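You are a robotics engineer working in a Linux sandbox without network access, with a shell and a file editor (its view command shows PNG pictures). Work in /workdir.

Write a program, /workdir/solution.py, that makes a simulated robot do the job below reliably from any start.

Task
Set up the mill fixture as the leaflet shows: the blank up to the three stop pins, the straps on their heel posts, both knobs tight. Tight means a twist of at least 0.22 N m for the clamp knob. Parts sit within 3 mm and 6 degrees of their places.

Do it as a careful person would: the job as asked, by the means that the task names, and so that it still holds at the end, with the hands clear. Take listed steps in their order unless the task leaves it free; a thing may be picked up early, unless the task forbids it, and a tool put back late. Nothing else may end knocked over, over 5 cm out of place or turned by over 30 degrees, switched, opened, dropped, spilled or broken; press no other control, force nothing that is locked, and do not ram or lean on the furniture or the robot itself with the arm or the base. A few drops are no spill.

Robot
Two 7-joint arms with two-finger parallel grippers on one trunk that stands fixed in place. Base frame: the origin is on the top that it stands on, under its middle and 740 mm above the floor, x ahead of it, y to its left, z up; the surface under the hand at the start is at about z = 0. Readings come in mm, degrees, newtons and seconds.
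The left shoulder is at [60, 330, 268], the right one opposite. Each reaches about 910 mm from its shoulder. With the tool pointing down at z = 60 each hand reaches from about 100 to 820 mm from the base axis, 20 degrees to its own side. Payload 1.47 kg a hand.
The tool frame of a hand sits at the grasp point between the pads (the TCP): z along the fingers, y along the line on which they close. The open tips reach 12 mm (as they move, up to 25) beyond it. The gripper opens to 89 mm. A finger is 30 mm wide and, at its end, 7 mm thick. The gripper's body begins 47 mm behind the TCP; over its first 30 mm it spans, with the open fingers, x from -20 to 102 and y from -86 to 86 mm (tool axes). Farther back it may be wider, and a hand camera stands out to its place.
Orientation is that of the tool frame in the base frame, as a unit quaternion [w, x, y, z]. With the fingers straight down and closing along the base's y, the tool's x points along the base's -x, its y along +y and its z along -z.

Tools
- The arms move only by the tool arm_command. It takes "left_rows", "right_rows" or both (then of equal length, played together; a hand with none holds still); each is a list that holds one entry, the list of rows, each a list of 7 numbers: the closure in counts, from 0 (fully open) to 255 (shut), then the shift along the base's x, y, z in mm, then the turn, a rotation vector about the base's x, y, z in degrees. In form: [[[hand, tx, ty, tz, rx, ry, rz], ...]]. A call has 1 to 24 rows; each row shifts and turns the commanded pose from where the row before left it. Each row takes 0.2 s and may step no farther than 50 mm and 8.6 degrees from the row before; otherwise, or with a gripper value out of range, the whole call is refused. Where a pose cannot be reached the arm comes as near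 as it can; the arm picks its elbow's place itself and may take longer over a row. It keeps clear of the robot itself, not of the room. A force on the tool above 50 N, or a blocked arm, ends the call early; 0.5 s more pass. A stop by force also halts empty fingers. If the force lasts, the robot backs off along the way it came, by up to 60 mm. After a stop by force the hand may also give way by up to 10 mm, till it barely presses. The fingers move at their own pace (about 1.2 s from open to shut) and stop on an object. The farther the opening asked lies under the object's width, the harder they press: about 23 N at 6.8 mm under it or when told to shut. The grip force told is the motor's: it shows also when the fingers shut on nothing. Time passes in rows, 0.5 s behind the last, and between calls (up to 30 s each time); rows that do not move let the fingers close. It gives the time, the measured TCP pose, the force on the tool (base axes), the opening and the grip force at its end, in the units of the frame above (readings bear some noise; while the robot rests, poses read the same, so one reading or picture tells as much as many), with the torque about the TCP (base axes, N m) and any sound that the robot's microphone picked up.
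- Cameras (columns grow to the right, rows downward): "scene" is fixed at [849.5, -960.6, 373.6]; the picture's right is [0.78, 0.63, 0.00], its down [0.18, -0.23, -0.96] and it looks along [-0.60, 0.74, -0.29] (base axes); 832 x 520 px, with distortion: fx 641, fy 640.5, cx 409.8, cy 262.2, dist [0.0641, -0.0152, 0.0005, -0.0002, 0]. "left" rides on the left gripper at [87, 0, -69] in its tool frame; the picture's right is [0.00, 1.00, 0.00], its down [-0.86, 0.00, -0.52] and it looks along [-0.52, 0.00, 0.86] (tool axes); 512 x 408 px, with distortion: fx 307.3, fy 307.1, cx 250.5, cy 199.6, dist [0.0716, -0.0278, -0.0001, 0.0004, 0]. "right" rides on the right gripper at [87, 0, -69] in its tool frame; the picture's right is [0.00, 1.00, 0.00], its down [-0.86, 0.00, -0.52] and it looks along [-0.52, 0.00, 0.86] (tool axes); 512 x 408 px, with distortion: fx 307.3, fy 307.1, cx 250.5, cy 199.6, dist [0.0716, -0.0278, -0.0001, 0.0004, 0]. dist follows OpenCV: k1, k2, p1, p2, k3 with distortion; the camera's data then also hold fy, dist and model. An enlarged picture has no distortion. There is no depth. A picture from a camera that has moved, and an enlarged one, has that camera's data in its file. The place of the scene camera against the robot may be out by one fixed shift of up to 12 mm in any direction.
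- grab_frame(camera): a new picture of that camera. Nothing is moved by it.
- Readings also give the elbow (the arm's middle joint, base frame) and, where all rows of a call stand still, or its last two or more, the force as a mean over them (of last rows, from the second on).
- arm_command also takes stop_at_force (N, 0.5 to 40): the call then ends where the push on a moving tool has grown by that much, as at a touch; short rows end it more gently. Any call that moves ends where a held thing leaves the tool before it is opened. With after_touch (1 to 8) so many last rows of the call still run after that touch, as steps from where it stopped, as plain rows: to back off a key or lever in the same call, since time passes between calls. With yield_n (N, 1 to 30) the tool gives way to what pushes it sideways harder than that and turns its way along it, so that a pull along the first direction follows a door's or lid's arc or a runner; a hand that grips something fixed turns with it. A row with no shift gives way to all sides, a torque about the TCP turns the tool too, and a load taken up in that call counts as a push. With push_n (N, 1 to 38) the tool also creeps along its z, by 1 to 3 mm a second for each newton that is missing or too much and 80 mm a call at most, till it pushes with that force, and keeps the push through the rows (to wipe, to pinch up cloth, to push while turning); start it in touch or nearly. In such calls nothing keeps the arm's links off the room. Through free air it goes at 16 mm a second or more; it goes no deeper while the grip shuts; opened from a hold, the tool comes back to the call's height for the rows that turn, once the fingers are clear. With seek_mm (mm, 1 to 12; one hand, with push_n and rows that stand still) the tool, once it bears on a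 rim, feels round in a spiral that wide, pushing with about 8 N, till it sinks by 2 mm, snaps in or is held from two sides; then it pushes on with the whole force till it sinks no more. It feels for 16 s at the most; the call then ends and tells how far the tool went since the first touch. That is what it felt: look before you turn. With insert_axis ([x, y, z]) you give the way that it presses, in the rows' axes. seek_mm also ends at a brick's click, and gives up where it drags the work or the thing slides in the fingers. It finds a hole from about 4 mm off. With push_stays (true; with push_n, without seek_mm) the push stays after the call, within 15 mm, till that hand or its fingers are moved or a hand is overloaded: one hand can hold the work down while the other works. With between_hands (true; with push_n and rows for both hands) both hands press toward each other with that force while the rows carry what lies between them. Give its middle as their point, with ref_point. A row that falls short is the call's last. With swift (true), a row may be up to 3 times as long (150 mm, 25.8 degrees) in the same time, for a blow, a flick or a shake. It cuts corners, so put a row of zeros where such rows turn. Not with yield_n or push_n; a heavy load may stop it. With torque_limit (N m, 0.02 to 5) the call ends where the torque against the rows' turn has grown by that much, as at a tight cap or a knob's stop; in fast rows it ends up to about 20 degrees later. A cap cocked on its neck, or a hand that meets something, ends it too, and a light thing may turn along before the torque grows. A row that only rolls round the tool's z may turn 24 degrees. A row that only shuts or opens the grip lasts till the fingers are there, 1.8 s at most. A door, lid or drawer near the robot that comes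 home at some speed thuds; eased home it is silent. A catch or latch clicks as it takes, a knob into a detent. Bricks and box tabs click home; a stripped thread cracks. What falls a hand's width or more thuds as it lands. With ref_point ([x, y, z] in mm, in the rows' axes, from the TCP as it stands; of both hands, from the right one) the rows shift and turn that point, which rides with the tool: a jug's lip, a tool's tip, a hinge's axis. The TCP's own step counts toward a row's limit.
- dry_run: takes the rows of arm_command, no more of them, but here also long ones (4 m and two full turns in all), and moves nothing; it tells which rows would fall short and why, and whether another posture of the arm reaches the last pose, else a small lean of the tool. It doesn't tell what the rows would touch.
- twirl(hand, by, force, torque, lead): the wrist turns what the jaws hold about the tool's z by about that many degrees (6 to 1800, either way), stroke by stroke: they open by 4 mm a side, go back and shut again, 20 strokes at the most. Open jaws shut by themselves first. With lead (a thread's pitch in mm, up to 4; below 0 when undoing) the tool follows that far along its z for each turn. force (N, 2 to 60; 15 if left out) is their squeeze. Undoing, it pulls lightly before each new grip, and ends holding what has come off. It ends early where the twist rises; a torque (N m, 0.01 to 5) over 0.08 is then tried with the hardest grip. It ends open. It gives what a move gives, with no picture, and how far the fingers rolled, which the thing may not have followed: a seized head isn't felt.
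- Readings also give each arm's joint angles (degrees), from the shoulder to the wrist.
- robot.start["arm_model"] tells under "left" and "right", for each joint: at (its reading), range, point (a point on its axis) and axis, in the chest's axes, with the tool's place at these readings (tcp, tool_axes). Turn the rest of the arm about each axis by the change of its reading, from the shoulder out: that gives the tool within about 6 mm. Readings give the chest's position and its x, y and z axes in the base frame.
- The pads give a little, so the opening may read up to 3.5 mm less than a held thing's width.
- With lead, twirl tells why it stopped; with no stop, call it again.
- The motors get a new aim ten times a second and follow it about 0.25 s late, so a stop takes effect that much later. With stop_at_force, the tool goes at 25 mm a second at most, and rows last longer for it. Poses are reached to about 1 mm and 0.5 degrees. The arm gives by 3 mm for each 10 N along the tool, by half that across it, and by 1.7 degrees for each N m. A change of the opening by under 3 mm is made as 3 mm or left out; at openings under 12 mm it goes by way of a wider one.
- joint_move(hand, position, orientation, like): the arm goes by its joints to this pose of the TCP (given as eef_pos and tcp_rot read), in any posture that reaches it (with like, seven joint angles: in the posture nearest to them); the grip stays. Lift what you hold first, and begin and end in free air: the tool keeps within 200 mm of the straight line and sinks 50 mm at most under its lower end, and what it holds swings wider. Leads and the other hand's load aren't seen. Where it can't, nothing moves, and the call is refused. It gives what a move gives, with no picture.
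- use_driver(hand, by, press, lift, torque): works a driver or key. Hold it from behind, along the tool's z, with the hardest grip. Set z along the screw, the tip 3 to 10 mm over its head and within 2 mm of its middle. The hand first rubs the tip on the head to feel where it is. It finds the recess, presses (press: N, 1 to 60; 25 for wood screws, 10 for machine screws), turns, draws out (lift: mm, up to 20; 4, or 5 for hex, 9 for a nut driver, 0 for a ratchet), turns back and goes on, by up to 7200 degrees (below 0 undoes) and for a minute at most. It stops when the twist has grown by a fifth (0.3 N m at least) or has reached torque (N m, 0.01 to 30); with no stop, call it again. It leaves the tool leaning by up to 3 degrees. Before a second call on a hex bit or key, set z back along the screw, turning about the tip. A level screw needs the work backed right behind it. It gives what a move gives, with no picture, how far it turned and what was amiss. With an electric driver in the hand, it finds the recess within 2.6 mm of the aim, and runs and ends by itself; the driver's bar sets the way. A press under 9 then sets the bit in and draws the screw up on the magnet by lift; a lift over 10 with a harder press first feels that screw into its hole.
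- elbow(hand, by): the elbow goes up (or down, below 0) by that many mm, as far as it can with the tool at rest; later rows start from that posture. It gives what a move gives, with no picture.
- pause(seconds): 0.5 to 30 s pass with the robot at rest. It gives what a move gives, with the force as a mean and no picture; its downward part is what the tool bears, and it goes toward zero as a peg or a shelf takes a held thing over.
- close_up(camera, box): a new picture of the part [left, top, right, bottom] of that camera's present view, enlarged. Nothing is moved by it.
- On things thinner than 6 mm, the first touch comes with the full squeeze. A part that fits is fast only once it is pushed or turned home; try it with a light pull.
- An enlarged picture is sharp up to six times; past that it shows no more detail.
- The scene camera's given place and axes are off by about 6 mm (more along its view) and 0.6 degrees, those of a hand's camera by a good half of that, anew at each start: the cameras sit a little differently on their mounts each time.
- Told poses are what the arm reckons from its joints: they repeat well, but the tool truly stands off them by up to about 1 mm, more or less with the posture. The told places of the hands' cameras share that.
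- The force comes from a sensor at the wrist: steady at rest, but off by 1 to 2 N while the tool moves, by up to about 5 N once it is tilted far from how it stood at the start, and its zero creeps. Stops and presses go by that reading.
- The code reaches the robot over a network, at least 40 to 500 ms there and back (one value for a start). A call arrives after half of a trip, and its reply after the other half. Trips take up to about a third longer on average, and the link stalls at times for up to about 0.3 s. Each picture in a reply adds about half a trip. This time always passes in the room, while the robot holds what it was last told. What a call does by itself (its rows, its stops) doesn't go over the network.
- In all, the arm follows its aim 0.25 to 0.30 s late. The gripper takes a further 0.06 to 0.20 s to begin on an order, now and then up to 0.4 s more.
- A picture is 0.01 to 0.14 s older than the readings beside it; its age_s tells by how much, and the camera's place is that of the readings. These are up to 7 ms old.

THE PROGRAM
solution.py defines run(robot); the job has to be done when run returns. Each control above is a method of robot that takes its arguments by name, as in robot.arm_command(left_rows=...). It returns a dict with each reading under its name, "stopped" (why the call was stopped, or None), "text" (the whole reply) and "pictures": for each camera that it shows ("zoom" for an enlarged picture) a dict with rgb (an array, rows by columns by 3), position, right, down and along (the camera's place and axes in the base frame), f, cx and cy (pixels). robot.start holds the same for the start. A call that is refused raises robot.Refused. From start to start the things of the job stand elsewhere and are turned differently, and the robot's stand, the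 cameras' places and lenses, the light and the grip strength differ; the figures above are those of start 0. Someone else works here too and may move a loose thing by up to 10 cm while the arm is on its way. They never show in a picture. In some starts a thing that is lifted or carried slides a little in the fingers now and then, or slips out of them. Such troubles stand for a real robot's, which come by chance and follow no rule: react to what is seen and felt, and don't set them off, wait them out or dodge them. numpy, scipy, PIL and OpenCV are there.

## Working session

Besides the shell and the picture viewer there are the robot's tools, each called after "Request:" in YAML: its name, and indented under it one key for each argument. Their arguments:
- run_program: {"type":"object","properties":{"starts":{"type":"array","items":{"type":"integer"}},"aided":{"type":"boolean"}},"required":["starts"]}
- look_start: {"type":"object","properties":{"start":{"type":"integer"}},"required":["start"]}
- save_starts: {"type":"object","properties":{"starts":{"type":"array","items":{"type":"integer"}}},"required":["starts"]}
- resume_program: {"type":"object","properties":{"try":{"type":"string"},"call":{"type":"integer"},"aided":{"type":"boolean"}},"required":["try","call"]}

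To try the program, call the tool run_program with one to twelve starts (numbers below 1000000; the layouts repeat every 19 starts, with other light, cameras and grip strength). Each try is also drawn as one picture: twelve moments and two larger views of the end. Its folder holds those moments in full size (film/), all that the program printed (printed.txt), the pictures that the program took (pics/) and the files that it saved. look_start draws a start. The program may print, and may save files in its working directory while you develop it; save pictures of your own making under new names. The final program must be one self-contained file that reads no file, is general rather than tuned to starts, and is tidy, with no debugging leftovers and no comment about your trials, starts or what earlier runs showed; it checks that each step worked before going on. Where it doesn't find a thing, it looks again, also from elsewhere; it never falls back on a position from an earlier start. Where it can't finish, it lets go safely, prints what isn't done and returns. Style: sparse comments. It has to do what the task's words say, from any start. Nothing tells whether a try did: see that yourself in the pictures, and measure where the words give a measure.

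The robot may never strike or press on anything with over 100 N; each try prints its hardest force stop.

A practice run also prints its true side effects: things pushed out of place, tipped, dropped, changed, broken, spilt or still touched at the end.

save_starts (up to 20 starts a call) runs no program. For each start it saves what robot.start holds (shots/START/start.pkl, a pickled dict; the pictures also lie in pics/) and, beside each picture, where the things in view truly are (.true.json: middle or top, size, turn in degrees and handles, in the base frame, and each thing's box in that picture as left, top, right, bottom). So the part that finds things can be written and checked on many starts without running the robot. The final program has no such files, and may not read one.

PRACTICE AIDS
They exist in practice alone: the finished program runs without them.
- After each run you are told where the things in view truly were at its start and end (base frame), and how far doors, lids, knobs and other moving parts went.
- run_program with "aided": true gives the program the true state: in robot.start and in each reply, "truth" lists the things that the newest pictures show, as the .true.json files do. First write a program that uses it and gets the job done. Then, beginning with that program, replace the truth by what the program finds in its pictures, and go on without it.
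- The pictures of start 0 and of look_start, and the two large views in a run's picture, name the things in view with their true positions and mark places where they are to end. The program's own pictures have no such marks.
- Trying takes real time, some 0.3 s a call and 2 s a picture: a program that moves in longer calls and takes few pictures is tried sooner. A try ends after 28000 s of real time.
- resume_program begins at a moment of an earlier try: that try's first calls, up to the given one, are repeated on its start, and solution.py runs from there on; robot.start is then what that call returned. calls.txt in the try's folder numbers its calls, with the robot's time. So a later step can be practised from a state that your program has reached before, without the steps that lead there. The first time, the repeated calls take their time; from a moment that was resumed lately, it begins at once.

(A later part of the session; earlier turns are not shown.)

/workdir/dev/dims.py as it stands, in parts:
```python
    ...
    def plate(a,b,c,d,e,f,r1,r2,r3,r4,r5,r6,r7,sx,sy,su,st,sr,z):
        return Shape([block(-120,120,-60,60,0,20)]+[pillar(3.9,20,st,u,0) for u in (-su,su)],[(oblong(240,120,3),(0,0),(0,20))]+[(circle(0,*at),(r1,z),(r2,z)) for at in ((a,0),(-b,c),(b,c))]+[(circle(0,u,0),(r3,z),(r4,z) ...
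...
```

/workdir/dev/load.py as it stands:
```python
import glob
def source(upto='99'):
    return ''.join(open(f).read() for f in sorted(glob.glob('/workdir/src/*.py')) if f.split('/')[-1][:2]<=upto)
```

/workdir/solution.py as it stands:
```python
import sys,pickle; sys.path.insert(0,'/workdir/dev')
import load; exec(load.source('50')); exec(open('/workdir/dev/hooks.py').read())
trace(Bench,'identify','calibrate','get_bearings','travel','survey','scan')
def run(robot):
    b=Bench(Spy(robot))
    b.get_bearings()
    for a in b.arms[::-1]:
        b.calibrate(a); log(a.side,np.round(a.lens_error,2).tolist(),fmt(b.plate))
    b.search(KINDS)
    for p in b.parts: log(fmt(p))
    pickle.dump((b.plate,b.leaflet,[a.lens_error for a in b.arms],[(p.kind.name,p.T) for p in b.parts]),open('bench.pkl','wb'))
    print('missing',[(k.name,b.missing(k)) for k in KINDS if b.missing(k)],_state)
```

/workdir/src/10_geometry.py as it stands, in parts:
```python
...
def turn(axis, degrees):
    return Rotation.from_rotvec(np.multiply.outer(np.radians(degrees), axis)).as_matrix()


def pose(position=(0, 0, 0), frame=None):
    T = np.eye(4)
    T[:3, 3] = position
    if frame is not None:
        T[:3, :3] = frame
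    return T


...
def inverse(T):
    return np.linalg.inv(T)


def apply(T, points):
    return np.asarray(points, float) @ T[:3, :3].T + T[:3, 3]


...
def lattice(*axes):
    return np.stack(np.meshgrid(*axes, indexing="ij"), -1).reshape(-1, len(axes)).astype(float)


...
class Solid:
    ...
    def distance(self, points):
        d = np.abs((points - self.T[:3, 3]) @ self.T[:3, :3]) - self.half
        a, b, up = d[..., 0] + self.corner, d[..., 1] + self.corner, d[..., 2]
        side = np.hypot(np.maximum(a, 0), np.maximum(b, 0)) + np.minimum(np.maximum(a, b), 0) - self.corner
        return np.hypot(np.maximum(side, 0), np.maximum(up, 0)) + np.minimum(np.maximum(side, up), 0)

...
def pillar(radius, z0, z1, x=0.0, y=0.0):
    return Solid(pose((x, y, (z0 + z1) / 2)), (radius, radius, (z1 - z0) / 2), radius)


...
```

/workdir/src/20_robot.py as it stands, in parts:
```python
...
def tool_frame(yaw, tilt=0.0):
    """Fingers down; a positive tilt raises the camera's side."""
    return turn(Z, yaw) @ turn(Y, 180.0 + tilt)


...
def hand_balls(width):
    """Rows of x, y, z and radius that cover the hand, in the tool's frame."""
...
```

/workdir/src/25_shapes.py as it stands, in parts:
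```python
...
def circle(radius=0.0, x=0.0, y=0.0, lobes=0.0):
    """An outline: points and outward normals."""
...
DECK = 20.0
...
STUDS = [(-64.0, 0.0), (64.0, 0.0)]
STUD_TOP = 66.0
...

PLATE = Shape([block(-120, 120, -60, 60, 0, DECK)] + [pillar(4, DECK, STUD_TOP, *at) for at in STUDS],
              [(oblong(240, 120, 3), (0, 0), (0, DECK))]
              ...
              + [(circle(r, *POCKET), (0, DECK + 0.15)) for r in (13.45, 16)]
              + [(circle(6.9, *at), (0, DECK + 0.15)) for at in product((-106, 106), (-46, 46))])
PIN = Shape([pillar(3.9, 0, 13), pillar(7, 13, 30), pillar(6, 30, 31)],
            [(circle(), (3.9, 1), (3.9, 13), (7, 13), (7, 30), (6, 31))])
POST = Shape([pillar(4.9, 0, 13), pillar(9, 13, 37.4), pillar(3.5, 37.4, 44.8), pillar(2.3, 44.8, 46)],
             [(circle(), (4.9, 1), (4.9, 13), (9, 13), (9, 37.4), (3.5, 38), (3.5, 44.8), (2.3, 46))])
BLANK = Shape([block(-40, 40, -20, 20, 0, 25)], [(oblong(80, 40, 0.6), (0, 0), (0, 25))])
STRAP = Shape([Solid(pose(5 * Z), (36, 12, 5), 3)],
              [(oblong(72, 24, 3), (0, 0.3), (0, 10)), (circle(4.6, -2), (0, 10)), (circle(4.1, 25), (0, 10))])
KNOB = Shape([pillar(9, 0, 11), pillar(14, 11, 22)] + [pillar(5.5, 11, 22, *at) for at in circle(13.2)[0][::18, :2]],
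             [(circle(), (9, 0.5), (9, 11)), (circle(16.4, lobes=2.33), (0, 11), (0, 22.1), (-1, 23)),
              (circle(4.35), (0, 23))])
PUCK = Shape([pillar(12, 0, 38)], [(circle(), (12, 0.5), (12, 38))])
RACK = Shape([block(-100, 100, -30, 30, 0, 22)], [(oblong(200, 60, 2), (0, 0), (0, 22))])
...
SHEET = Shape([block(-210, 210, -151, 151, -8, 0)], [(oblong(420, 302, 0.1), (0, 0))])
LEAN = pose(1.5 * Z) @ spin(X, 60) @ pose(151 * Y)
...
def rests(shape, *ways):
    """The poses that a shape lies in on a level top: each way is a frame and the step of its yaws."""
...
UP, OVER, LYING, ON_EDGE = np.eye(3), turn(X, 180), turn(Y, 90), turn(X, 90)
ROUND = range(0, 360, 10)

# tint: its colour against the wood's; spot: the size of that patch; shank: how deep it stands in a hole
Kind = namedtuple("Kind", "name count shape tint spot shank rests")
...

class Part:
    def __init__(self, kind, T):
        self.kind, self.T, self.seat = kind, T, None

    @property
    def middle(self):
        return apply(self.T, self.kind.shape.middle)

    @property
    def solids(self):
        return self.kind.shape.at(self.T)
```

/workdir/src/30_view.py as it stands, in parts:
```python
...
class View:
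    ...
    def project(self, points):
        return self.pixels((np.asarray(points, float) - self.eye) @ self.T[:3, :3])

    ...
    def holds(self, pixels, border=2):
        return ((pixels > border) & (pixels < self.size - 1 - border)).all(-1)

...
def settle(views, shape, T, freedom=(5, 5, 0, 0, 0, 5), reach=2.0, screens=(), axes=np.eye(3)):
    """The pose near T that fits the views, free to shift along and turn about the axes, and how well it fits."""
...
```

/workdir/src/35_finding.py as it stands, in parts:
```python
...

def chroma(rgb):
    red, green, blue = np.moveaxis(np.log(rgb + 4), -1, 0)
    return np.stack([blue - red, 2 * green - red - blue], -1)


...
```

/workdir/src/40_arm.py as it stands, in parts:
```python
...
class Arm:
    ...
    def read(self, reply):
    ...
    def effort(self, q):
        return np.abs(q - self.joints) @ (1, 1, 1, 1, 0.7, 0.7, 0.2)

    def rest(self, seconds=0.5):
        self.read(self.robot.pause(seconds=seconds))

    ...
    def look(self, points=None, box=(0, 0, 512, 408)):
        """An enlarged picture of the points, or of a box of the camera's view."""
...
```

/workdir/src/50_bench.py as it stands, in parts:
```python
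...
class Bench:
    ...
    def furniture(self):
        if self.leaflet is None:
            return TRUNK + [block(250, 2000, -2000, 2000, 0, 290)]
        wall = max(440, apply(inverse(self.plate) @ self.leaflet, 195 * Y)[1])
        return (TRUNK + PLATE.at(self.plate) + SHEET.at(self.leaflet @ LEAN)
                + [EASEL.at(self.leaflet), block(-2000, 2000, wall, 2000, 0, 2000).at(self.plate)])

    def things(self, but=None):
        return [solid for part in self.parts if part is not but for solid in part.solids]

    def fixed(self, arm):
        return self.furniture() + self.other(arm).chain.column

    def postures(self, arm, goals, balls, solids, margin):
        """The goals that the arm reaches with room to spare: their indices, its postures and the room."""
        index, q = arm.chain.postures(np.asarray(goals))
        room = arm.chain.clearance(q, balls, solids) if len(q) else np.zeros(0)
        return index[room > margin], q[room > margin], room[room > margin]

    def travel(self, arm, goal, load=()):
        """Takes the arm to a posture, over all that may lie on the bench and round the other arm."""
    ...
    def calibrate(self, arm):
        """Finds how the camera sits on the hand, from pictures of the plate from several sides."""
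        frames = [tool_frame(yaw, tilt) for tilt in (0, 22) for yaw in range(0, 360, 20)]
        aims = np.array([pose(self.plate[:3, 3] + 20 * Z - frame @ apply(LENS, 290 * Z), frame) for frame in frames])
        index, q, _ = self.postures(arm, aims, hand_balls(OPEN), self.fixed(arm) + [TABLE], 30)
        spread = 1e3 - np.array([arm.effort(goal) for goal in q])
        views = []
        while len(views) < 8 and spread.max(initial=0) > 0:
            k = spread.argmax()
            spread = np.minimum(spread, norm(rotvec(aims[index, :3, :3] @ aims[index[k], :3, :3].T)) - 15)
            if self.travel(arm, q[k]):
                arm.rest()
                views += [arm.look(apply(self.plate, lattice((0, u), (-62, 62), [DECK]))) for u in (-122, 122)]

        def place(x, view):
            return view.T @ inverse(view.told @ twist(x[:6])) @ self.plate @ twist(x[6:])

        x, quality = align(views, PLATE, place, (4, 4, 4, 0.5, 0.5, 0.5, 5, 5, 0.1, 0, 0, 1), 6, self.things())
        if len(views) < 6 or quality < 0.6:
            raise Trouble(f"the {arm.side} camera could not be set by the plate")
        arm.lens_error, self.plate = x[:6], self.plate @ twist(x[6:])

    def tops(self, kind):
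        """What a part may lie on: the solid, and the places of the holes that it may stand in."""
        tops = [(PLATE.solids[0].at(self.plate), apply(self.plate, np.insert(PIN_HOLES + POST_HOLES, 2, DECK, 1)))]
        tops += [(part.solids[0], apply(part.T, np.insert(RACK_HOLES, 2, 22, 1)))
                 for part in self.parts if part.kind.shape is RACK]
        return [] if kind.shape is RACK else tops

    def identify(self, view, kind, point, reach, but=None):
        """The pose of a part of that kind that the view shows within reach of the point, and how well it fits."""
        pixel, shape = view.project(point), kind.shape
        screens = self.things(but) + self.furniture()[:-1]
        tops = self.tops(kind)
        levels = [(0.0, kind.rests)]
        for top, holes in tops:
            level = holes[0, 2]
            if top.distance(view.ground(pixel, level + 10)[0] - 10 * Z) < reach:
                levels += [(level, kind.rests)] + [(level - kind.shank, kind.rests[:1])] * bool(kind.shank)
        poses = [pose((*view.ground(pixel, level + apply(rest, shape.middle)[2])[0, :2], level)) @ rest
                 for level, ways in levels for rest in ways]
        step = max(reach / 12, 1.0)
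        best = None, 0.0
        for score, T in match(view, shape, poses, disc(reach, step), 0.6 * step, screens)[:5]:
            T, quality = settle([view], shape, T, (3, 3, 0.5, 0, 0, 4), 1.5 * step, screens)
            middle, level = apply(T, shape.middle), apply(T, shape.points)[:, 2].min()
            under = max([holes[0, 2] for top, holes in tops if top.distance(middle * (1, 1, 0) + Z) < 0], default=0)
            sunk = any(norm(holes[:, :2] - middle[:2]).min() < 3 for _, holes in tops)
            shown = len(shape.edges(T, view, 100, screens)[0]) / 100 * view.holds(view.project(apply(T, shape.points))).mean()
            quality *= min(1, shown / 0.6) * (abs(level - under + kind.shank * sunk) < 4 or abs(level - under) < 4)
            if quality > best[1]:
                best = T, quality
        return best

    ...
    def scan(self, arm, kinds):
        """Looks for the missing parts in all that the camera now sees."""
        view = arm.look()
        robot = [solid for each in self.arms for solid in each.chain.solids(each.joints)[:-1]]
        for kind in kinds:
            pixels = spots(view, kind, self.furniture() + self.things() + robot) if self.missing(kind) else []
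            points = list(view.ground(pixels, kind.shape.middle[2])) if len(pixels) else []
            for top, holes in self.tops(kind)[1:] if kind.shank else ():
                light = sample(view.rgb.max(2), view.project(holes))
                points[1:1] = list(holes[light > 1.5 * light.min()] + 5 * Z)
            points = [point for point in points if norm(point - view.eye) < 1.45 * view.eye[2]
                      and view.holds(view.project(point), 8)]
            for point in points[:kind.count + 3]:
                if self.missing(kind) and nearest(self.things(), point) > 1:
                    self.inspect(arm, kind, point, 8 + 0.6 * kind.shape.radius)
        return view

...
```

```bash
cd /workdir && cut -c1-170 runs/008_start0/log.txt; cut -c1-170 runs/008_start7/log.txt
```

```text
[7 z0 t14 r9] travel left [ 65.  -34.1   2.  119.2 -27.4  82.6  67.5] -> True
[9 z1 t15 r16] get_bearings -> None
[11 z1 t24 r22] travel right [  5.4  -6.6  -0.1 129.2  -0.   57.4   5.3] -> True
[15 z3 t30 r27] travel right [  -0.    -1.3    0.8  120.1    7.7   82.  -161.7] -> True
[19 z5 t38 r33] travel right [ -4.1 -21.5   0.3 143.2   0.1  58.3  96.1] -> True
[23 z7 t44 r37] travel right [ 15.2 -14.4   0.1 137.    0.   57.4 -64.7] -> True
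[26 z9 t45 r39] calibrate right -> None
[26 z9 t45 r39] right [3.21, -2.53, 1.41, -0.33, -0.02, 0.49] <415.2 -290.0 -0.1 y-45.4 z(0.00 0.00 1.00)>
[30 z9 t54 r44] travel left [ 66.   37.4  -1.8  73.2 -17.5  54.7  53. ] -> True
[34 z11 t60 r49] travel left [  62.1   43.7    2.9   58.8   -2.    77.6 -135.4] -> True
[38 z13 t68 r54] travel left [ 56.7  50.3  -2.5  47.4   1.9  82.3 114.9] -> True
[42 z15 t74 r59] travel left [ 52.3  44.7   2.4  59.7  19.9  67.7 -72.5] -> True
[45 z17 t76 r62] calibrate left -> None
[45 z17 t76 r62] left [1.57, 2.45, 3.11, -0.11, -0.1, -0.15] <415.6 -290.9 -0.1 y-44.7 z(0.00 0.00 1.00)>
[46 z17 t80 r65] travel left [ 59.7  42.1   1.1  49.8  14.2  64.  -33.2] -> True
[49 z19 t81 r68] identify View rack [ 634.5 -320.3   11. ] 70.70 -> (<570.2 -346.4 -0.4 y45.6 z(0.00 0.00 1.00)>, 0.18)
[50 z20 t81 r70] identify View rack [ 504.6 -508.5   11. ] 70.70 -> (<546.5 -469.7 0.1 y134.1 z(0.00 0.00 1.00)>, 0.19)
[51 z21 t81 r71] identify View rack [ 335.2 -157.7   11. ] 70.70 -> (<295.0 -100.6 -0.2 y135.0 z(0.00 0.00 1.00)>, 0.54)
[52 z22 t81 r73] identify View knob [ 639.2 -331.    11.5] 20.91 -> (<637.2 -332.9 -1.1 y65.5 z(0.00 0.00 1.00)>, 0.71)
[53 z23 t81 r75] identify View knob [ 509.5 -516.    11.5] 20.91 -> (<508.3 -514.3 -1.2 y19.9 z(0.00 0.00 1.00)>, 0.80)
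[54 z24 t81 r78] identify View strap [ 559.9 -455.6    5. ] 30.52 -> (<568.2 -463.1 -1.7 y-36.0 z(0.00 0.00 1.00)>, 0.86)
[55 z25 t81 r80] identify View strap [ 382.6 -440.5    5. ] 30.52 -> (<381.5 -454.3 -1.0 y87.1 z(0.00 0.00 1.00)>, 0.78)
[56 z26 t81 r84] identify View blank [ 235.8 -385.5   12.5] 35.74 -> (<235.3 -390.5 -0.7 y51.4 z(0.00 0.00 1.00)>, 0.76)
[57 z27 t81 r86] identify View post [ 399.8 -109.3   23. ] 21.87 -> (<398.5 -112.3 -1.1 y2.5 z(0.00 0.00 1.00)>, 0.77)
[58 z28 t81 r88] identify View post [ 344.3 -123.4   23. ] 21.87 -> (<314.4 -126.7 9.0 y47.8 z(0.67 0.74 0.00)>, 0.17)
[59 z29 t81 r89] identify View post [ 315.5 -150.9   23. ] 21.87 -> (<295.5 -160.4 9.1 y46.1 z(0.69 0.72 0.00)>, 0.21)
[60 z30 t81 r91] identify View post [ 533.8 -203.8   23. ] 21.87 -> (<574.5 -198.4 9.0 y138.2 z(-0.75 0.67 0.00)>, 0.19)
[61 z31 t81 r92] identify View post [ 539.3 -187.6   23. ] 21.87 -> (<573.5 -198.2 9.0 y137.2 z(-0.73 0.68 0.00)>, 0.19)
[62 z32 t81 r95] identify View pin [ 341.7 -464.8   15.5] 17.97 -> (<338.1 -476.2 6.9 y-2.6 z(1.00 -0.04 0.00)>, 0.22)
[63 z33 t81 r96] identify View pin [  75.9 -488.4   15.5] 17.97 -> (<67.6 -517.1 7.1 y129.6 z(-0.64 0.77 0.00)>, 0.16)
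[64 z34 t81 r97] identify View pin [ 113.4 -528.4   15.5] 17.97 -> (<78.4 -528.0 6.9 y-36.2 z(0.81 -0.59 0.00)>, 0.11)
[65 z35 t81 r99] identify View pin [ 171.3 -585.1   15.5] 17.97 -> (<148.2 -568.7 7.0 y-44.6 z(0.71 -0.70 0.00)>, 0.12)
[66 z36 t81 r100] identify View pin [ 380.5 -505.1   15.5] 17.97 -> (<372.6 -475.5 7.0 y-87.7 z(0.04 -1.00 0.00)>, 0.11)
[67 z37 t81 r102] identify View pin [ 134.5 -548.2   15.5] 17.97 -> (<123.6 -573.0 7.0 y125.8 z(-0.58 0.81 0.00)>, 0.11)
[67 z37 t81 r102] scan left (rack, knob, strap, puck, blank, post, pin) -> View
[68 z37 t105 r104] travel left [  50.3   23.2    1.4   71.2   21.6  102.8 -126.7] -> True
[71 z39 t106 r110] identify View post [ 203.1 -160.5   23. ] 21.87 -> (<204.6 -158.9 0.3 y-0.1 z(0.00 0.00 1.00)>, 0.73)
[72 z40 t106 r112] identify View pin [186.3 -94.1  15.5] 17.97 -> (<188.7 -93.6 -0.1 y-0.9 z(0.00 0.00 1.00)>, 0.81)
[73 z41 t106 r114] identify View pin [113.2 -92.3  15.5] 17.97 -> (<116.7 -91.8 -0.3 y0.9 z(0.00 0.00 1.00)>, 0.68)
[74 z42 t106 r115] identify View pin [  63.9 -161.2   15.5] 17.97 -> (<70.4 -158.2 -0.3 y-0.8 z(0.00 0.00 1.00)>, 0.67)
[74 z42 t106 r115] scan left (rack, knob, strap, puck, blank, post, pin) -> View
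[75 z42 t116 r117] travel right [-58.3 -22.1  -0.8 129.   27.1  60.8 -70. ] -> True
[78 z44 t118 r121] identify View rack [ 138.7 -760.8   11. ] 70.70 -> (<177.6 -825.2 0.1 y160.7 z(0.00 0.00 1.00)>, 0.15)
[79 z45 t118 r123] identify View rack [ 293.6 -765.4   11. ] 70.70 -> (<317.3 -736.4 -1.3 y135.0 z(0.00 0.00 1.00)>, 0.31)
[79 z45 t118 r124] scan right (rack, knob, strap, puck, blank, post, pin) -> View
[83 z45 t128 r129] REFUSED joint_move it found no way there; nothing moved
[83 z45 t128 r129] travel left [ 92.3  23.5   1.5  74.3  27.7  81.3 -90.3] -> False
[84 z45 t130 r130] travel left [  78.3   -1.6   -0.   105.4   27.6   83.3 -106.8] -> True
[87 z47 t131 r134] identify View rack [223.  -17.5  11. ] 70.70 -> (<267.2 -71.1 -0.1 y135.2 z(0.00 0.00 1.00)>, 0.83)
[87 z47 t131 r135] scan left (rack, knob, strap, puck, blank, post, pin) -> View
[90 z47 t140 r140] travel right [-22.4   0.2   0.2 110.   14.6  44.5 -30.3] -> True
[92 z48 t142 r142] scan right (rack, knob, strap, puck, blank, post, pin) -> View
[93 z48 t145 r144] travel left [ 16.8 -57.   -2.4 148.8  25.2  81.1 -77.1] -> True
[96 z50 t146 r148] identify View puck [253.2 378.   19. ] 21.48 -> (<229.6 402.0 12.0 y-38.9 z(0.78 -0.63 0.00)>, 0.23)
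[97 z51 t146 r149] identify View puck [213.2 375.   19. ] 21.48 -> (<226.6 370.1 12.3 y143.7 z(-0.81 0.59 0.00)>, 0.24)
[97 z51 t146 r149] scan left (rack, knob, strap, puck, blank, post, pin) -> View
[99 z51 t155 r153] travel right [-41.9 -34.4   2.5 131.7 -16.7 104.2 138.9] -> True
[101 z52 t156 r155] scan right (rack, knob, strap, puck, blank, post, pin) -> View
[108 z52 t171 r166] travel right [148.3 -22.    0.8 128.9 -27.1  60.8  70. ] -> True
[111 z54 t172 r169] identify View puck [  14.5 -124.7   19. ] 21.48 -> (<22.4 -127.9 -3.0 y14.9 z(0.00 0.00 1.00)>, 0.69)
[111 z54 t172 r169] scan right (rack, knob, strap, puck, blank, post, pin) -> View
[111 z54 t172 r169] survey (rack, knob, strap, puck, blank, post, pin) arr(617, 3) 430 -> None
[111 z54 t172 r169] knob<637.2 -332.9 -1.1 y65.5 z(0.00 0.00 1.00)>
[111 z54 t172 r169] knob<508.3 -514.3 -1.2 y19.9 z(0.00 0.00 1.00)>
[111 z54 t172 r169] strap<568.2 -463.1 -1.7 y-36.0 z(0.00 0.00 1.00)>
[111 z54 t172 r169] strap<381.5 -454.3 -1.0 y87.1 z(0.00 0.00 1.00)>
[111 z54 t172 r169] blank<235.3 -390.5 -0.7 y51.4 z(0.00 0.00 1.00)>
[111 z54 t172 r169] post<398.5 -112.3 -1.1 y2.5 z(0.00 0.00 1.00)>
[111 z54 t172 r169] post<204.6 -158.9 0.3 y-0.1 z(0.00 0.00 1.00)>
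[111 z54 t172 r169] pin<188.7 -93.6 -0.1 y-0.9 z(0.00 0.00 1.00)>
[111 z54 t172 r169] pin<116.7 -91.8 -0.3 y0.9 z(0.00 0.00 1.00)>
[111 z54 t172 r169] pin<70.4 -158.2 -0.3 y-0.8 z(0.00 0.00 1.00)>
[111 z54 t172 r169] rack<267.2 -71.1 -0.1 y135.2 z(0.00 0.00 1.00)>
[111 z54 t172 r169] puck<22.4 -127.9 -3.0 y14.9 z(0.00 0.00 1.00)>
[8 z0 t14 r10] travel left [ 65.  -34.1   2.  119.2 -27.4  82.6  67.4] -> True
[10 z1 t15 r14] get_bearings -> None
[14 z1 t25 r20] travel right [ 56.2  20.6   0.2 101.    2.2  36.4  -5.1] -> True
[18 z3 t30 r25] travel right [  56.2   25.6    2.9   87.6   -1.4   66.8 -160.7] -> True
[22 z5 t37 r31] travel right [52.3 38.9 -1.8 66.7  1.2 74.4 90.6] -> True
[26 z7 t42 r35] travel right [ 61.3  43.2   1.5  59.5  -1.1  77.3 -77.4] -> True
[29 z9 t43 r37] calibrate right -> None
[29 z9 t43 r37] right [1.2, 1.97, 3.19, -0.0, 0.04, -0.24] <415.7 219.4 -0.5 y-134.6 z(0.00 0.00 1.00)>
[33 z9 t51 r42] travel left [ 14.9  -5.   -0.1 127.6  -0.   57.4  14.8] -> True
[37 z11 t58 r47] travel left [  22.2  -29.6   -1.4  149.5   -0.8   60.1 -158.6] -> True
[41 z13 t65 r52] travel left [ 29.9 -11.8   0.3 133.4 -22.2  68.  120.4] -> True
[45 z15 t72 r57] travel left [   4.6  -16.4   -0.6  138.6   24.6   62.5 -108.4] -> True
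[48 z17 t73 r60] calibrate left -> None
[48 z17 t73 r60] left [-0.73, 2.58, 3.6, -0.08, -0.2, -0.14] <416.2 220.6 -0.1 y-135.0 z(0.00 0.00 1.00)>
[49 z17 t76 r63] travel left [ 16.7 -57.   -2.4 148.8  25.2  81.2 -77.1] -> True
[52 z19 t77 r67] identify View knob [160.6 -28.5  11.5] 20.91 -> (<162.5 -25.6 -1.5 y16.3 z(0.00 0.00 1.00)>, 0.74)
[53 z20 t77 r68] identify View knob [190.5  42.   11.5] 20.91 -> (<191.4 43.1 -1.0 y41.2 z(0.00 0.00 1.00)>, 0.82)
[54 z21 t77 r72] identify View strap [299.7  43.    5. ] 30.52 -> (<294.4 33.4 -1.1 y-110.7 z(0.00 0.00 1.00)>, 0.89)
[55 z22 t77 r74] identify View strap [233.  264.6   5. ] 30.52 -> (<233.6 275.5 -1.2 y83.1 z(0.00 0.00 1.00)>, 0.77)
[56 z23 t77 r78] identify View blank [558.6 236.2  12.5] 35.74 -> (<566.3 261.8 0.1 y49.7 z(0.00 0.00 1.00)>, 0.23)
[57 z24 t77 r80] identify View blank [194.1 219.3  12.5] 35.74 -> (<217.5 224.6 20.0 y84.8 z(1.00 -0.09 0.00)>, 0.19)
[58 z25 t77 r82] identify View blank [104.2 119.3  12.5] 35.74 -> (<106.0 83.9 -1.4 y45.0 z(0.00 0.00 1.00)>, 0.25)
[59 z26 t77 r83] identify View blank [-44.3 272.2  12.5] 35.74 -> (<-41.4 269.7 0.6 y45.1 z(0.00 0.00 1.00)>, 0.30)
[60 z27 t77 r87] identify View pin [321.1 288.6  15.5] 17.97 -> (<317.3 284.7 0.6 y-0.1 z(0.00 0.00 1.00)>, 0.85)
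[61 z28 t77 r88] identify View pin [561.6 232.8  15.5] 17.97 -> (<550.0 249.3 7.4 y-41.4 z(0.75 -0.66 0.00)>, 0.68)
[62 z29 t77 r89] identify View pin [ 45.8 -31.6  15.5] 17.97 -> (<18.9 -11.4 7.0 y-50.9 z(0.63 -0.78 0.00)>, 0.29)
[63 z30 t77 r90] identify View pin [ 74.8 413.6  15.5] 17.97 -> (<71.2 444.8 6.0 y-134.6 z(-0.70 -0.71 0.00)>, 0.38)
[64 z31 t77 r92] identify View pin [-40.4 295.3  15.5] 17.97 -> (<-67.9 297.8 7.0 y54.7 z(0.58 0.82 0.00)>, 0.17)
[65 z32 t77 r93] identify View pin [25.4 50.7 15.5] 17.97 -> (<6.6 21.8 7.0 y90.1 z(-0.00 1.00 0.00)>, 0.17)
[65 z32 t77 r93] scan left (rack, knob, strap, puck, blank, post, pin) -> View
[67 z32 t96 r95] travel left [-43.5 -44.5  -1.1 145.5  21.4  60.  -52.1] -> True
[70 z34 t97 r99] identify View rack [331.8 755.6  11. ] 70.70 -> (<377.6 724.7 0.3 y45.0 z(0.00 0.00 1.00)>, 0.41)
[71 z35 t97 r104] identify View blank [192.1 519.4  12.5] 35.74 -> (<201.3 546.4 22.9 y44.9 z(0.71 -0.71 0.00)>, 0.37)
[72 z36 t97 r106] identify View blank [463.4 359.6  12.5] 35.74 -> (<486.6 385.3 20.2 y44.8 z(0.70 -0.71 0.00)>, 0.23)
[73 z37 t97 r109] identify View post [586.4 441.2  23. ] 21.87 -> (<584.0 441.1 -0.8 y-5.7 z(0.00 0.00 1.00)>, 0.74)
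[74 z38 t97 r112] identify View pin [467.9 355.8  15.5] 17.97 -> (<464.3 361.3 -0.1 y0.1 z(0.00 0.00 1.00)>, 0.69)
[74 z38 t97 r112] scan left (rack, knob, strap, puck, blank, post, pin) -> View
[75 z38 t107 r113] travel left [ -7.3  -6.3   0.  117.9   5.2  40.7 -10.4] -> True
[78 z40 t108 r117] identify View rack [659.4 255.4  11. ] 70.70 -> (<699.3 299.0 -0.4 y44.4 z(0.00 0.00 1.00)>, 0.91)
[79 z41 t108 r120] identify View puck [704.5 432.6  19. ] 21.48 -> (<711.8 436.0 -2.6 y1.9 z(0.00 0.00 1.00)>, 0.72)
[80 z42 t108 r123] identify View blank [717.9 584.   12.5] 35.74 -> (<718.9 578.3 -2.0 y142.9 z(0.00 0.00 1.00)>, 0.83)
[81 z43 t108 r126] identify View post [678.9 386.5  23. ] 21.87 -> (<698.1 370.0 8.0 y135.4 z(-0.71 0.70 0.00)>, 0.67)
[81 z43 t108 r126] scan left (rack, knob, strap, puck, blank, post, pin) -> View
[81 z43 t108 r126] survey (rack, knob, strap, puck, blank, post, pin) arr(630, 3) 430 -> None
[81 z43 t108 r126] knob<162.5 -25.6 -1.5 y16.3 z(0.00 0.00 1.00)>
[81 z43 t108 r126] knob<191.4 43.1 -1.0 y41.2 z(0.00 0.00 1.00)>
[81 z43 t108 r126] strap<294.4 33.4 -1.1 y-110.7 z(0.00 0.00 1.00)>
[81 z43 t108 r126] strap<233.6 275.5 -1.2 y83.1 z(0.00 0.00 1.00)>
[81 z43 t108 r126] pin<317.3 284.7 0.6 y-0.1 z(0.00 0.00 1.00)>
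[81 z43 t108 r126] pin<550.0 249.3 7.4 y-41.4 z(0.75 -0.66 0.00)>
[81 z43 t108 r126] post<584.0 441.1 -0.8 y-5.7 z(0.00 0.00 1.00)>
[81 z43 t108 r126] pin<464.3 361.3 -0.1 y0.1 z(0.00 0.00 1.00)>
[81 z43 t108 r126] rack<699.3 299.0 -0.4 y44.4 z(0.00 0.00 1.00)>
[81 z43 t108 r126] puck<711.8 436.0 -2.6 y1.9 z(0.00 0.00 1.00)>
[81 z43 t108 r126] blank<718.9 578.3 -2.0 y142.9 z(0.00 0.00 1.00)>
[81 z43 t108 r126] post<698.1 370.0 8.0 y135.4 z(-0.71 0.70 0.00)>
```

```bash
cd /workdir && python3 - <<'E'
p='src/50_bench.py'; s=open(p).read()
a=s.index('        frames = [tool_frame(yaw, tilt) for tilt in (0, 22)'); b=s.index('        def place(x, view):')
s=s[:a]+'''        tilts, yaws = lattice((0, 28), range(0, 360, 20)).T
        aims = [pose(self.plate[:3, 3] + 20 * Z - frame @ apply(LENS, 290 * Z), frame)
                for frame in map(tool_frame, yaws, tilts)]
        index, q, _ = self.postures(arm, aims, hand_balls(OPEN), self.fixed(arm) + [TABLE], 30)
        tilts, yaws = tilts[index], yaws[index]
        spread = 1e3 - np.array([arm.effort(goal) for goal in q]) - 5 * tilts
        views = []
        while len(views) < 10 and spread.max(initial=0) > 0:
            k = spread.argmax()
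            spread = np.minimum(spread, np.hypot((yaws - yaws[k] + 180) % 360 - 180, 4 * (tilts - tilts[k])) - 25)
            if self.travel(arm, q[k]):
                arm.rest()
                views += [arm.look(apply(self.plate, lattice((0, u), (-62, 62), [DECK]))) for u in (-122, 122)]

'''+s[b:]
s=s.replace('''        screens = self.things(but) + self.furniture()[:-1]
''','''        screens = self.screens(view, point, reach + shape.radius, but)
''')
s=s.replace('''            T, quality = settle([view], shape, T, (3, 3, 0.5, 0, 0, 4), 1.5 * step, screens)
''','''            T, quality = settle([view], shape, T, freedom(kind, T), 1.5 * step, screens)
''')
s=s.replace('''    def tops(self, kind):''','''    def screens(self, view, point, radius, but=None):
        """The solids that may hide something near the point."""
        sight = np.linspace(point, view.eye, 25)
        return [solid for solid in self.things(but) + self.furniture() if solid.distance(sight).min() < radius + 10]

    def tops(self, kind):''')
s=s.replace('''        view = arm.look()
        robot =''','''        view = arm.look()
        T, quality = settle([view], SHEET, self.leaflet @ LEAN, (4, 4, 0, 0, 0, 1), 6)
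        if quality > 0.85 and view.holds(view.project(apply(self.leaflet, lattice((-210, 210), [0], [0])))).all():
            self.leaflet = T @ inverse(LEAN)
        robot =''')
open(p,'w').write(s)
p='src/35_finding.py'; s=open(p).read()
s=s.replace('''def chroma(rgb):''','''def freedom(kind, T):
    """How a part that rests at T may be out: along the top, and in yaw unless that makes no difference."""
    return 3, 3, 0, 0, 0, 0 if len(kind.turns) > 12 and abs(T[2, 2]) > 0.9 else 4


def chroma(rgb):''')
open(p,'w').write(s)
p='src/25_shapes.py'; s=open(p).read()
a=s.index('# tint: its colour'); b=s.index('class Part:')
s=s[:a]+'''# tint, spot: its colour against the wood's and the size of that patch; shank: how deep it stands in a hole;
# turns: the yaws that leave it alike; waist: the height that it is taken at; pinches: axis and width of each grip
Kind = namedtuple("Kind", "name count shape tint spot shank rests turns waist pinches")
ANY = range(0, 360, 15)
KINDS = [
    Kind("rack", 1, RACK, (-0.25, -0.25), 22, 0, rests(RACK, (UP, range(0, 180, 3))), [0], 0, []),
    Kind("knob", 2, KNOB, (-0.67, -0.95), 10, 0,
         rests(KNOB, (UP, range(0, 72, 8)), (OVER, range(0, 72, 8)), (turn(Y, -90), ROUND)),
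         range(0, 360, 72), 18, [(Y, 35.6)]),
    Kind("strap", 2, STRAP, (1.0, -0.36), 12, 0, rests(STRAP, (UP, range(0, 360, 5)), (ON_EDGE, range(0, 360, 5))),
         [0], 5, [(Y, 24), (Z, 10), (X, 72)]),
    Kind("puck", 1, PUCK, (0.33, 0.5), 8, 0, rests(PUCK, (UP, [0]), (LYING, ROUND)), ANY, 27, [(Y, 24)]),
    Kind("blank", 1, BLANK, (0.3, -0.04), 15, 0, rests(BLANK, (UP, range(0, 180, 4)), (ON_EDGE, range(0, 180, 4))),
         [0, 180], 12.5, [(Y, 40), (Z, 25), (X, 80)]),
    Kind("post", 2, POST, (-0.43, 0.19), 6, 13, rests(POST, (UP, [0]), (LYING, ROUND)), ANY, 27, [(Y, 18)]),
    Kind("pin", 3, PIN, (0.33, -0.05), 4.5, 13, rests(PIN, (UP, [0]), (OVER, [0]), (LYING, ROUND)), ANY, 24, [(Y, 14)])]


'''+s[b:]
s=s.replace('''for at in product((-106, 106), (-46, 46))])''','''for at in product((-106, 106), (-46, 46))]
              + [(circle(0, *at), (3.9, DECK + 2), (3.9, STUD_TOP - 1.2), (2.7, STUD_TOP)) for at in STUDS])''').replace("pillar(4, DECK, STUD_TOP, *at)","pillar(3.9, DECK, STUD_TOP, *at)")
open(p,'w').write(s)
E
python3 -c "
exec(open('solution.py').read())"; rm -f log.txt
```

```text
(no output)
```

Request:
run_program:
  starts: [1,2,3,4,5,6,8,9,10]

```text
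start 1: the program ran to its end; ended at 159 s after 121 calls; force stops 0; side effects: none; picture: runs/009_start1/film.png
truly, at the start (base frame, mm): stop pin middle [651.0, 370.0, 16.0], turned 120.0 degrees; stop pin middle [352.0, 547.0, 16.0], turned -52.0 degrees; stop pin middle [677.0, 387.0, 16.0], turned -129.0 degrees; heel post middle [598.0, 514.0, 23.0], turned 149.0 degrees; heel post middle [530.0, 231.0, 23.0], turned -37.0 degrees; aluminium blank middle [679.0, 273.0, 13.0], turned -65.0 degrees; strap clamp middle [379.0, 78.0, 5.0], turned 20.0 degrees; strap clamp middle [76.0, 92.0, 5.0], turned -133.0 degrees; height puck middle [566.0, 253.0, 19.0], turned 103.0 degrees; clamp knob middle [175.0, 43.0, 12.0], turned -74.0 degrees; clamp knob middle [88.0, -87.0, 12.0], turned -107.0 degrees; fixture leaflet middle [513.0, -23.0, 133.0], turned -133.0 degrees; pin rack middle [564.0, 369.0, 11.0], turned -135.0 degrees
truly, at the end (base frame, mm): stop pin middle [651.0, 370.0, 16.0], turned 120.0 degrees; stop pin middle [352.0, 547.0, 16.0], turned -52.0 degrees; stop pin middle [677.0, 387.0, 16.0], turned -129.0 degrees; heel post middle [598.0, 514.0, 23.0], turned 149.0 degrees; heel post middle [530.0, 231.0, 23.0], turned -37.0 degrees; aluminium blank middle [679.0, 273.0, 13.0], turned -65.0 degrees; strap clamp middle [379.0, 78.0, 5.0], turned 20.0 degrees; strap clamp middle [76.0, 92.0, 5.0], turned -133.0 degrees; height puck middle [566.0, 253.0, 19.0], turned 103.0 degrees; clamp knob middle [175.0, 43.0, 12.0], turned -74.0 degrees; clamp knob middle [88.0, -87.0, 12.0], turned -107.0 degrees; pin rack middle [564.0, 369.0, 11.0], turned -135.0 degrees; fixture leaflet middle [513.0, -23.0, 133.0],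 turned -133.0 degrees
missing [] {'n': 121, 'z': 70, 't': 151.3}

start 2: the program ran to its end; ended at 140 s after 111 calls; force stops 0; side effects: none; picture: runs/009_start2/film.png
truly, at the start (base frame, mm): stop pin middle [597.0, 465.0, 16.0], turned 173.0 degrees; stop pin middle [493.0, 562.0, 16.0], turned 123.0 degrees; stop pin middle [537.0, 323.0, 25.0], turned -103.0 degrees; heel post middle [251.0, 359.0, 23.0], turned -6.0 degrees; heel post middle [369.0, 54.0, 23.0], turned 128.0 degrees; aluminium blank middle [708.0, 358.0, 13.0], turned 16.0 degrees; strap clamp middle [472.0, 130.0, 5.0], turned -26.0 degrees; strap clamp middle [78.0, 64.0, 5.0], turned -147.0 degrees; height puck middle [583.0, 544.0, 19.0], turned -126.0 degrees; clamp knob middle [167.0, 5.0, 12.0], turned 22.0 degrees; fixture leaflet middle [605.0, 36.0, 133.0], turned -134.0 degrees; pin rack middle [567.0, 352.0, 11.0], turned -137.0 degrees
truly, at the end (base frame, mm): stop pin middle [597.0, 465.0, 16.0], turned 173.0 degrees; stop pin middle [493.0, 562.0, 16.0], turned 123.0 degrees; stop pin middle [537.0, 323.0, 25.0], turned -103.0 degrees; heel post middle [251.0, 359.0, 23.0], turned -6.0 degrees; heel post middle [369.0, 54.0, 23.0], turned 128.0 degrees; aluminium blank middle [708.0, 358.0, 13.0], turned 16.0 degrees; strap clamp middle [472.0, 130.0, 5.0], turned -26.0 degrees; strap clamp middle [78.0, 64.0, 5.0], turned -147.0 degrees; height puck middle [583.0, 544.0, 19.0], turned -126.0 degrees; clamp knob middle [167.0, 5.0, 12.0], turned 22.0 degrees; clamp knob middle [242.0, -19.0, 12.0], turned 171.0 degrees; pin rack middle [567.0, 352.0, 11.0], turned -137.0 degrees; fixture leaflet middle [605.0, 36.0, 133.0],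 turned -134.0 degrees
missing [] {'n': 111, 'z': 61, 't': 136.0}

start 3: the program ran to its end; ended at 129 s after 92 calls; force stops 0; side effects: none; picture: runs/009_start3/film.png
truly, at the start (base frame, mm): stop pin middle [388.0, 466.0, 16.0], turned -43.0 degrees; stop pin middle [500.0, 360.0, 7.0], turned 137.0 degrees; stop pin middle [446.0, 494.0, 16.0], turned 123.0 degrees; heel post middle [699.0, 266.0, 23.0], turned 154.0 degrees; heel post middle [725.0, 594.0, 23.0], turned -81.0 degrees; aluminium blank middle [751.0, 501.0, 13.0], turned -70.0 degrees; strap clamp middle [233.0, -65.0, 5.0], turned 52.0 degrees; strap clamp middle [345.0, 359.0, 5.0], turned 45.0 degrees; height puck middle [536.0, 434.0, 19.0], turned -16.0 degrees; clamp knob middle [482.0, 390.0, 12.0], turned 47.0 degrees; clamp knob middle [192.0, 128.0, 12.0], turned 43.0 degrees; fixture leaflet middle [531.0, -2.0, 133.0], turned -127.0 degrees
truly, at the end (base frame, mm): stop pin middle [388.0, 466.0, 16.0], turned -43.0 degrees; stop pin middle [500.0, 360.0, 7.0], turned 137.0 degrees; stop pin middle [446.0, 494.0, 16.0], turned 123.0 degrees; heel post middle [699.0, 266.0, 23.0], turned 154.0 degrees; heel post middle [725.0, 594.0, 23.0], turned -81.0 degrees; aluminium blank middle [751.0, 501.0, 13.0], turned -70.0 degrees; strap clamp middle [233.0, -65.0, 5.0], turned 52.0 degrees; strap clamp middle [345.0, 359.0, 5.0], turned 45.0 degrees; height puck middle [536.0, 434.0, 19.0], turned -16.0 degrees; clamp knob middle [482.0, 390.0, 12.0], turned 47.0 degrees; clamp knob middle [192.0, 128.0, 12.0], turned 43.0 degrees; pin rack middle [635.0, 369.0, 11.0], turned -135.0 degrees
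missing [] {'n': 92, 'z': 50, 't': 124.2}

start 4: the program ran to its end; ended at 136 s after 94 calls; force stops 0; side effects: none; picture: runs/009_start4/film.png
truly, at the start (base frame, mm): stop pin middle [808.0, 432.0, 16.0], turned 8.0 degrees; stop pin middle [635.0, 247.0, 16.0], turned 8.0 degrees; stop pin middle [452.0, 110.0, 16.0], turned 0.0 degrees; heel post middle [336.0, 78.0, 23.0], turned -21.0 degrees; heel post middle [510.0, 146.0, 23.0], turned 44.0 degrees; aluminium blank middle [466.0, 571.0, 13.0], turned -81.0 degrees; strap clamp middle [243.0, 53.0, 5.0], turned -135.0 degrees; strap clamp middle [83.0, 92.0, 5.0], turned -10.0 degrees; height puck middle [296.0, 270.0, 19.0], turned -165.0 degrees; clamp knob middle [306.0, 10.0, 12.0], turned -94.0 degrees; clamp knob middle [194.0, 119.0, 12.0], turned 132.0 degrees; fixture leaflet middle [512.0, -36.0, 133.0], turned -133.0 degrees; pin rack middle [635.0, 369.0, 11.0], turned -135.0 degrees
truly, at the end (base frame, mm): stop pin middle [808.0, 432.0, 16.0], turned 8.0 degrees; stop pin middle [635.0, 247.0, 16.0], turned 8.0 degrees; stop pin middle [452.0, 110.0, 16.0], turned 0.0 degrees; heel post middle [336.0, 78.0, 23.0], turned -21.0 degrees; heel post middle [510.0, 146.0, 23.0], turned 44.0 degrees; aluminium blank middle [466.0, 571.0, 13.0], turned -81.0 degrees; strap clamp middle [243.0, 53.0, 5.0], turned -135.0 degrees; strap clamp middle [83.0, 92.0, 5.0], turned -10.0 degrees; height puck middle [296.0, 270.0, 19.0], turned -165.0 degrees; clamp knob middle [306.0, 10.0, 12.0], turned -94.0 degrees; clamp knob middle [194.0, 119.0, 12.0], turned 132.0 degrees; pin rack middle [635.0, 369.0, 11.0], turned -135.0 degrees
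missing [] {'n': 94, 'z': 50, 't': 132.0}

start 5: the program ran to its end; ended at 114 s after 76 calls; force stops 0; side effects: none; picture: runs/009_start5/film.png
truly, at the start (base frame, mm): stop pin middle [241.0, -67.0, 16.0], turned 172.0 degrees; stop pin middle [421.0, -4.0, 16.0], turned 160.0 degrees; stop pin middle [188.0, -103.0, 16.0], turned 115.0 degrees; heel post middle [537.0, -103.0, 23.0], turned -53.0 degrees; heel post middle [311.0, 88.0, 23.0], turned -161.0 degrees; aluminium blank middle [359.0, -359.0, 13.0], turned 85.0 degrees; strap clamp middle [643.0, -289.0, 5.0], turned -119.0 degrees; strap clamp middle [606.0, -201.0, 5.0], turned -28.0 degrees; height puck middle [462.0, -72.0, 19.0], turned -30.0 degrees; clamp knob middle [412.0, -100.0, 12.0], turned 115.0 degrees; clamp knob middle [508.0, -519.0, 12.0], turned 40.0 degrees; fixture leaflet middle [625.0, -4.0, 133.0], turned -46.0 degrees; pin rack middle [267.0, -1.0, 11.0], turned -45.0 degrees
truly, at the end (base frame, mm): stop pin middle [421.0, -4.0, 16.0], turned 160.0 degrees; heel post middle [537.0, -103.0, 23.0], turned -53.0 degrees; heel post middle [311.0, 88.0, 23.0], turned -161.0 degrees; aluminium blank middle [359.0, -359.0, 13.0], turned 85.0 degrees; strap clamp middle [643.0, -289.0, 5.0], turned -119.0 degrees; strap clamp middle [606.0, -201.0, 5.0], turned -28.0 degrees; height puck middle [462.0, -72.0, 19.0], turned -30.0 degrees; clamp knob middle [412.0, -100.0, 12.0], turned 115.0 degrees; clamp knob middle [508.0, -519.0, 12.0], turned 40.0 degrees; pin rack middle [267.0, -1.0, 11.0], turned -45.0 degrees; fixture leaflet middle [625.0, -4.0, 133.0], turned -46.0 degrees
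missing [] {'n': 76, 'z': 36, 't': 109.1}

start 6: the program ran to its end; ended at 132 s after 95 calls; force stops 0; side effects: none; picture: runs/009_start6/film.png
truly, at the start (base frame, mm): stop pin middle [610.0, 244.0, 16.0], turned 158.0 degrees; stop pin middle [537.0, 433.0, 16.0], turned -74.0 degrees; stop pin middle [477.0, 517.0, 16.0], turned 21.0 degrees; heel post middle [505.0, 482.0, 23.0], turned -115.0 degrees; heel post middle [335.0, 559.0, 23.0], turned 120.0 degrees; aluminium blank middle [242.0, 476.0, 13.0], turned 2.0 degrees; strap clamp middle [186.0, 93.0, 5.0], turned 129.0 degrees; strap clamp middle [139.0, -140.0, 5.0], turned 169.0 degrees; height puck middle [697.0, 388.0, 19.0], turned -83.0 degrees; clamp knob middle [229.0, 321.0, 12.0], turned 122.0 degrees; clamp knob middle [90.0, -36.0, 12.0], turned -159.0 degrees; fixture leaflet middle [461.0, 54.0, 133.0], turned -137.0 degrees; pin rack middle [564.0, 369.0, 11.0], turned -135.0 degrees
truly, at the end (base frame, mm): stop pin middle [610.0, 244.0, 16.0], turned 158.0 degrees; stop pin middle [537.0, 433.0, 16.0], turned -74.0 degrees; stop pin middle [477.0, 517.0, 16.0], turned 21.0 degrees; heel post middle [505.0, 482.0, 23.0], turned -115.0 degrees; heel post middle [335.0, 559.0, 23.0], turned 120.0 degrees; aluminium blank middle [242.0, 476.0, 13.0], turned 2.0 degrees; strap clamp middle [186.0, 93.0, 5.0], turned 129.0 degrees; strap clamp middle [139.0, -140.0, 5.0], turned 169.0 degrees; height puck middle [697.0, 388.0, 19.0], turned -83.0 degrees; clamp knob middle [229.0, 321.0, 12.0], turned 122.0 degrees; clamp knob middle [90.0, -36.0, 12.0], turned -159.0 degrees; pin rack middle [564.0, 369.0, 11.0], turned -135.0 degrees; fixture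 leaflet middle [461.0, 54.0, 133.0], turned -137.0 degrees
missing [] {'n': 95, 'z': 47, 't': 130.7}

start 8: the program ran to its end; ended at 176 s after 103 calls; force stops 0; side effects: none; picture: runs/009_start8/film.png
truly, at the start (base frame, mm): stop pin middle [636.0, 221.0, 16.0], turned 155.0 degrees; stop pin middle [453.0, 66.0, 16.0], turned -95.0 degrees; stop pin middle [392.0, 337.0, 16.0], turned 157.0 degrees; heel post middle [709.0, 552.0, 23.0], turned -12.0 degrees; heel post middle [710.0, 336.0, 23.0], turned 62.0 degrees; aluminium blank middle [554.0, 429.0, 13.0], turned 173.0 degrees; strap clamp middle [151.0, -104.0, 5.0], turned -12.0 degrees; strap clamp middle [349.0, 16.0, 5.0], turned -58.0 degrees; height puck middle [475.0, 537.0, 19.0], turned 137.0 degrees; clamp knob middle [190.0, 269.0, 12.0], turned -7.0 degrees; clamp knob middle [244.0, 114.0, 12.0], turned -134.0 degrees; fixture leaflet middle [568.0, -30.0, 133.0], turned -135.0 degrees; pin rack middle [635.0, 369.0, 11.0], turned -135.0 degrees
truly, at the end (base frame, mm): stop pin middle [636.0, 221.0, 16.0], turned 155.0 degrees; stop pin middle [453.0, 66.0, 16.0], turned -95.0 degrees; stop pin middle [392.0, 337.0, 16.0], turned 157.0 degrees; heel post middle [709.0, 552.0, 23.0], turned -12.0 degrees; heel post middle [710.0, 336.0, 23.0], turned 62.0 degrees; aluminium blank middle [554.0, 429.0, 13.0], turned 173.0 degrees; strap clamp middle [151.0, -104.0, 5.0], turned -12.0 degrees; strap clamp middle [349.0, 16.0, 5.0], turned -58.0 degrees; height puck middle [475.0, 537.0, 19.0], turned 137.0 degrees; clamp knob middle [190.0, 269.0, 12.0], turned -7.0 degrees; clamp knob middle [244.0, 114.0, 12.0], turned -134.0 degrees; spares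 carton middle [232.0, -486.0, 30.0], turned -137.0 degrees
missing [] {'n': 103, 'z': 56, 't': 173.8}

start 9: the program ran to its end; ended at 140 s after 101 calls; force stops 0; side effects: none; picture: runs/009_start9/film.png
truly, at the start (base frame, mm): stop pin middle [477.0, 442.0, 16.0], turned -174.0 degrees; stop pin middle [684.0, 296.0, 16.0], turned -120.0 degrees; stop pin middle [495.0, 358.0, 16.0], turned 68.0 degrees; heel post middle [317.0, 361.0, 23.0], turned 125.0 degrees; heel post middle [454.0, 110.0, 23.0], turned -87.0 degrees; aluminium blank middle [416.0, 39.0, 13.0], turned 12.0 degrees; strap clamp middle [276.0, 251.0, 5.0], turned 173.0 degrees; strap clamp middle [131.0, 29.0, 5.0], turned 104.0 degrees; height puck middle [367.0, 387.0, 19.0], turned -73.0 degrees; clamp knob middle [190.0, -80.0, 12.0], turned 114.0 degrees; clamp knob middle [54.0, -108.0, 12.0], turned 21.0 degrees; fixture leaflet middle [591.0, -47.0, 133.0], turned -129.0 degrees; pin rack middle [564.0, 298.0, 11.0], turned -135.0 degrees
truly, at the end (base frame, mm): stop pin middle [477.0, 442.0, 16.0], turned -174.0 degrees; stop pin middle [684.0, 296.0, 16.0], turned -120.0 degrees; stop pin middle [495.0, 358.0, 16.0], turned 68.0 degrees; heel post middle [317.0, 361.0, 23.0], turned 125.0 degrees; heel post middle [454.0, 110.0, 23.0], turned -87.0 degrees; aluminium blank middle [416.0, 39.0, 13.0], turned 12.0 degrees; strap clamp middle [276.0, 251.0, 5.0], turned 173.0 degrees; strap clamp middle [131.0, 29.0, 5.0], turned 104.0 degrees; height puck middle [367.0, 387.0, 19.0], turned -73.0 degrees; clamp knob middle [190.0, -80.0, 12.0], turned 114.0 degrees; clamp knob middle [54.0, -108.0, 12.0], turned 21.0 degrees; pin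 rack middle [564.0, 298.0, 11.0], turned -135.0 degrees; fixture leaflet middle [591.0, -47.0, 133.0], turned -129.0 degrees
missing [] {'n': 101, 'z': 56, 't': 137.8}

start 10: the program ran to its end; ended at 132 s after 87 calls; force stops 0; side effects: none; picture: runs/009_start10/film.png
truly, at the start (base frame, mm): stop pin middle [369.0, -14.0, 16.0], turned -145.0 degrees; stop pin middle [195.0, 313.0, 16.0], turned -73.0 degrees; heel post middle [588.0, 407.0, 23.0], turned 34.0 degrees; heel post middle [174.0, 79.0, 23.0], turned -116.0 degrees; aluminium blank middle [429.0, 325.0, 13.0], turned -146.0 degrees; strap clamp middle [66.0, 175.0, 5.0], turned -100.0 degrees; strap clamp middle [85.0, -146.0, 5.0], turned -152.0 degrees; height puck middle [223.0, 173.0, 19.0], turned 28.0 degrees; clamp knob middle [187.0, -79.0, 12.0], turned 20.0 degrees; clamp knob middle [112.0, -43.0, 12.0], turned -178.0 degrees; fixture leaflet middle [567.0, -57.0, 133.0], turned -136.0 degrees; pin rack middle [494.0, 228.0, 11.0], turned -135.0 degrees
truly, at the end (base frame, mm): stop pin middle [369.0, -14.0, 16.0], turned -145.0 degrees; stop pin middle [195.0, 313.0, 16.0], turned -73.0 degrees; heel post middle [588.0, 407.0, 23.0], turned 34.0 degrees; heel post middle [174.0, 79.0, 23.0], turned -116.0 degrees; aluminium blank middle [429.0, 325.0, 13.0], turned -146.0 degrees; strap clamp middle [66.0, 175.0, 5.0], turned -100.0 degrees; strap clamp middle [85.0, -146.0, 5.0], turned -152.0 degrees; height puck middle [223.0, 173.0, 19.0], turned 28.0 degrees; clamp knob middle [187.0, -79.0, 12.0], turned 20.0 degrees; clamp knob middle [112.0, -43.0, 12.0], turned -178.0 degrees; pin rack middle [494.0, 228.0, 11.0], turned -135.0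 degrees
missing [] {'n': 87, 'z': 44, 't': 126.3}
```

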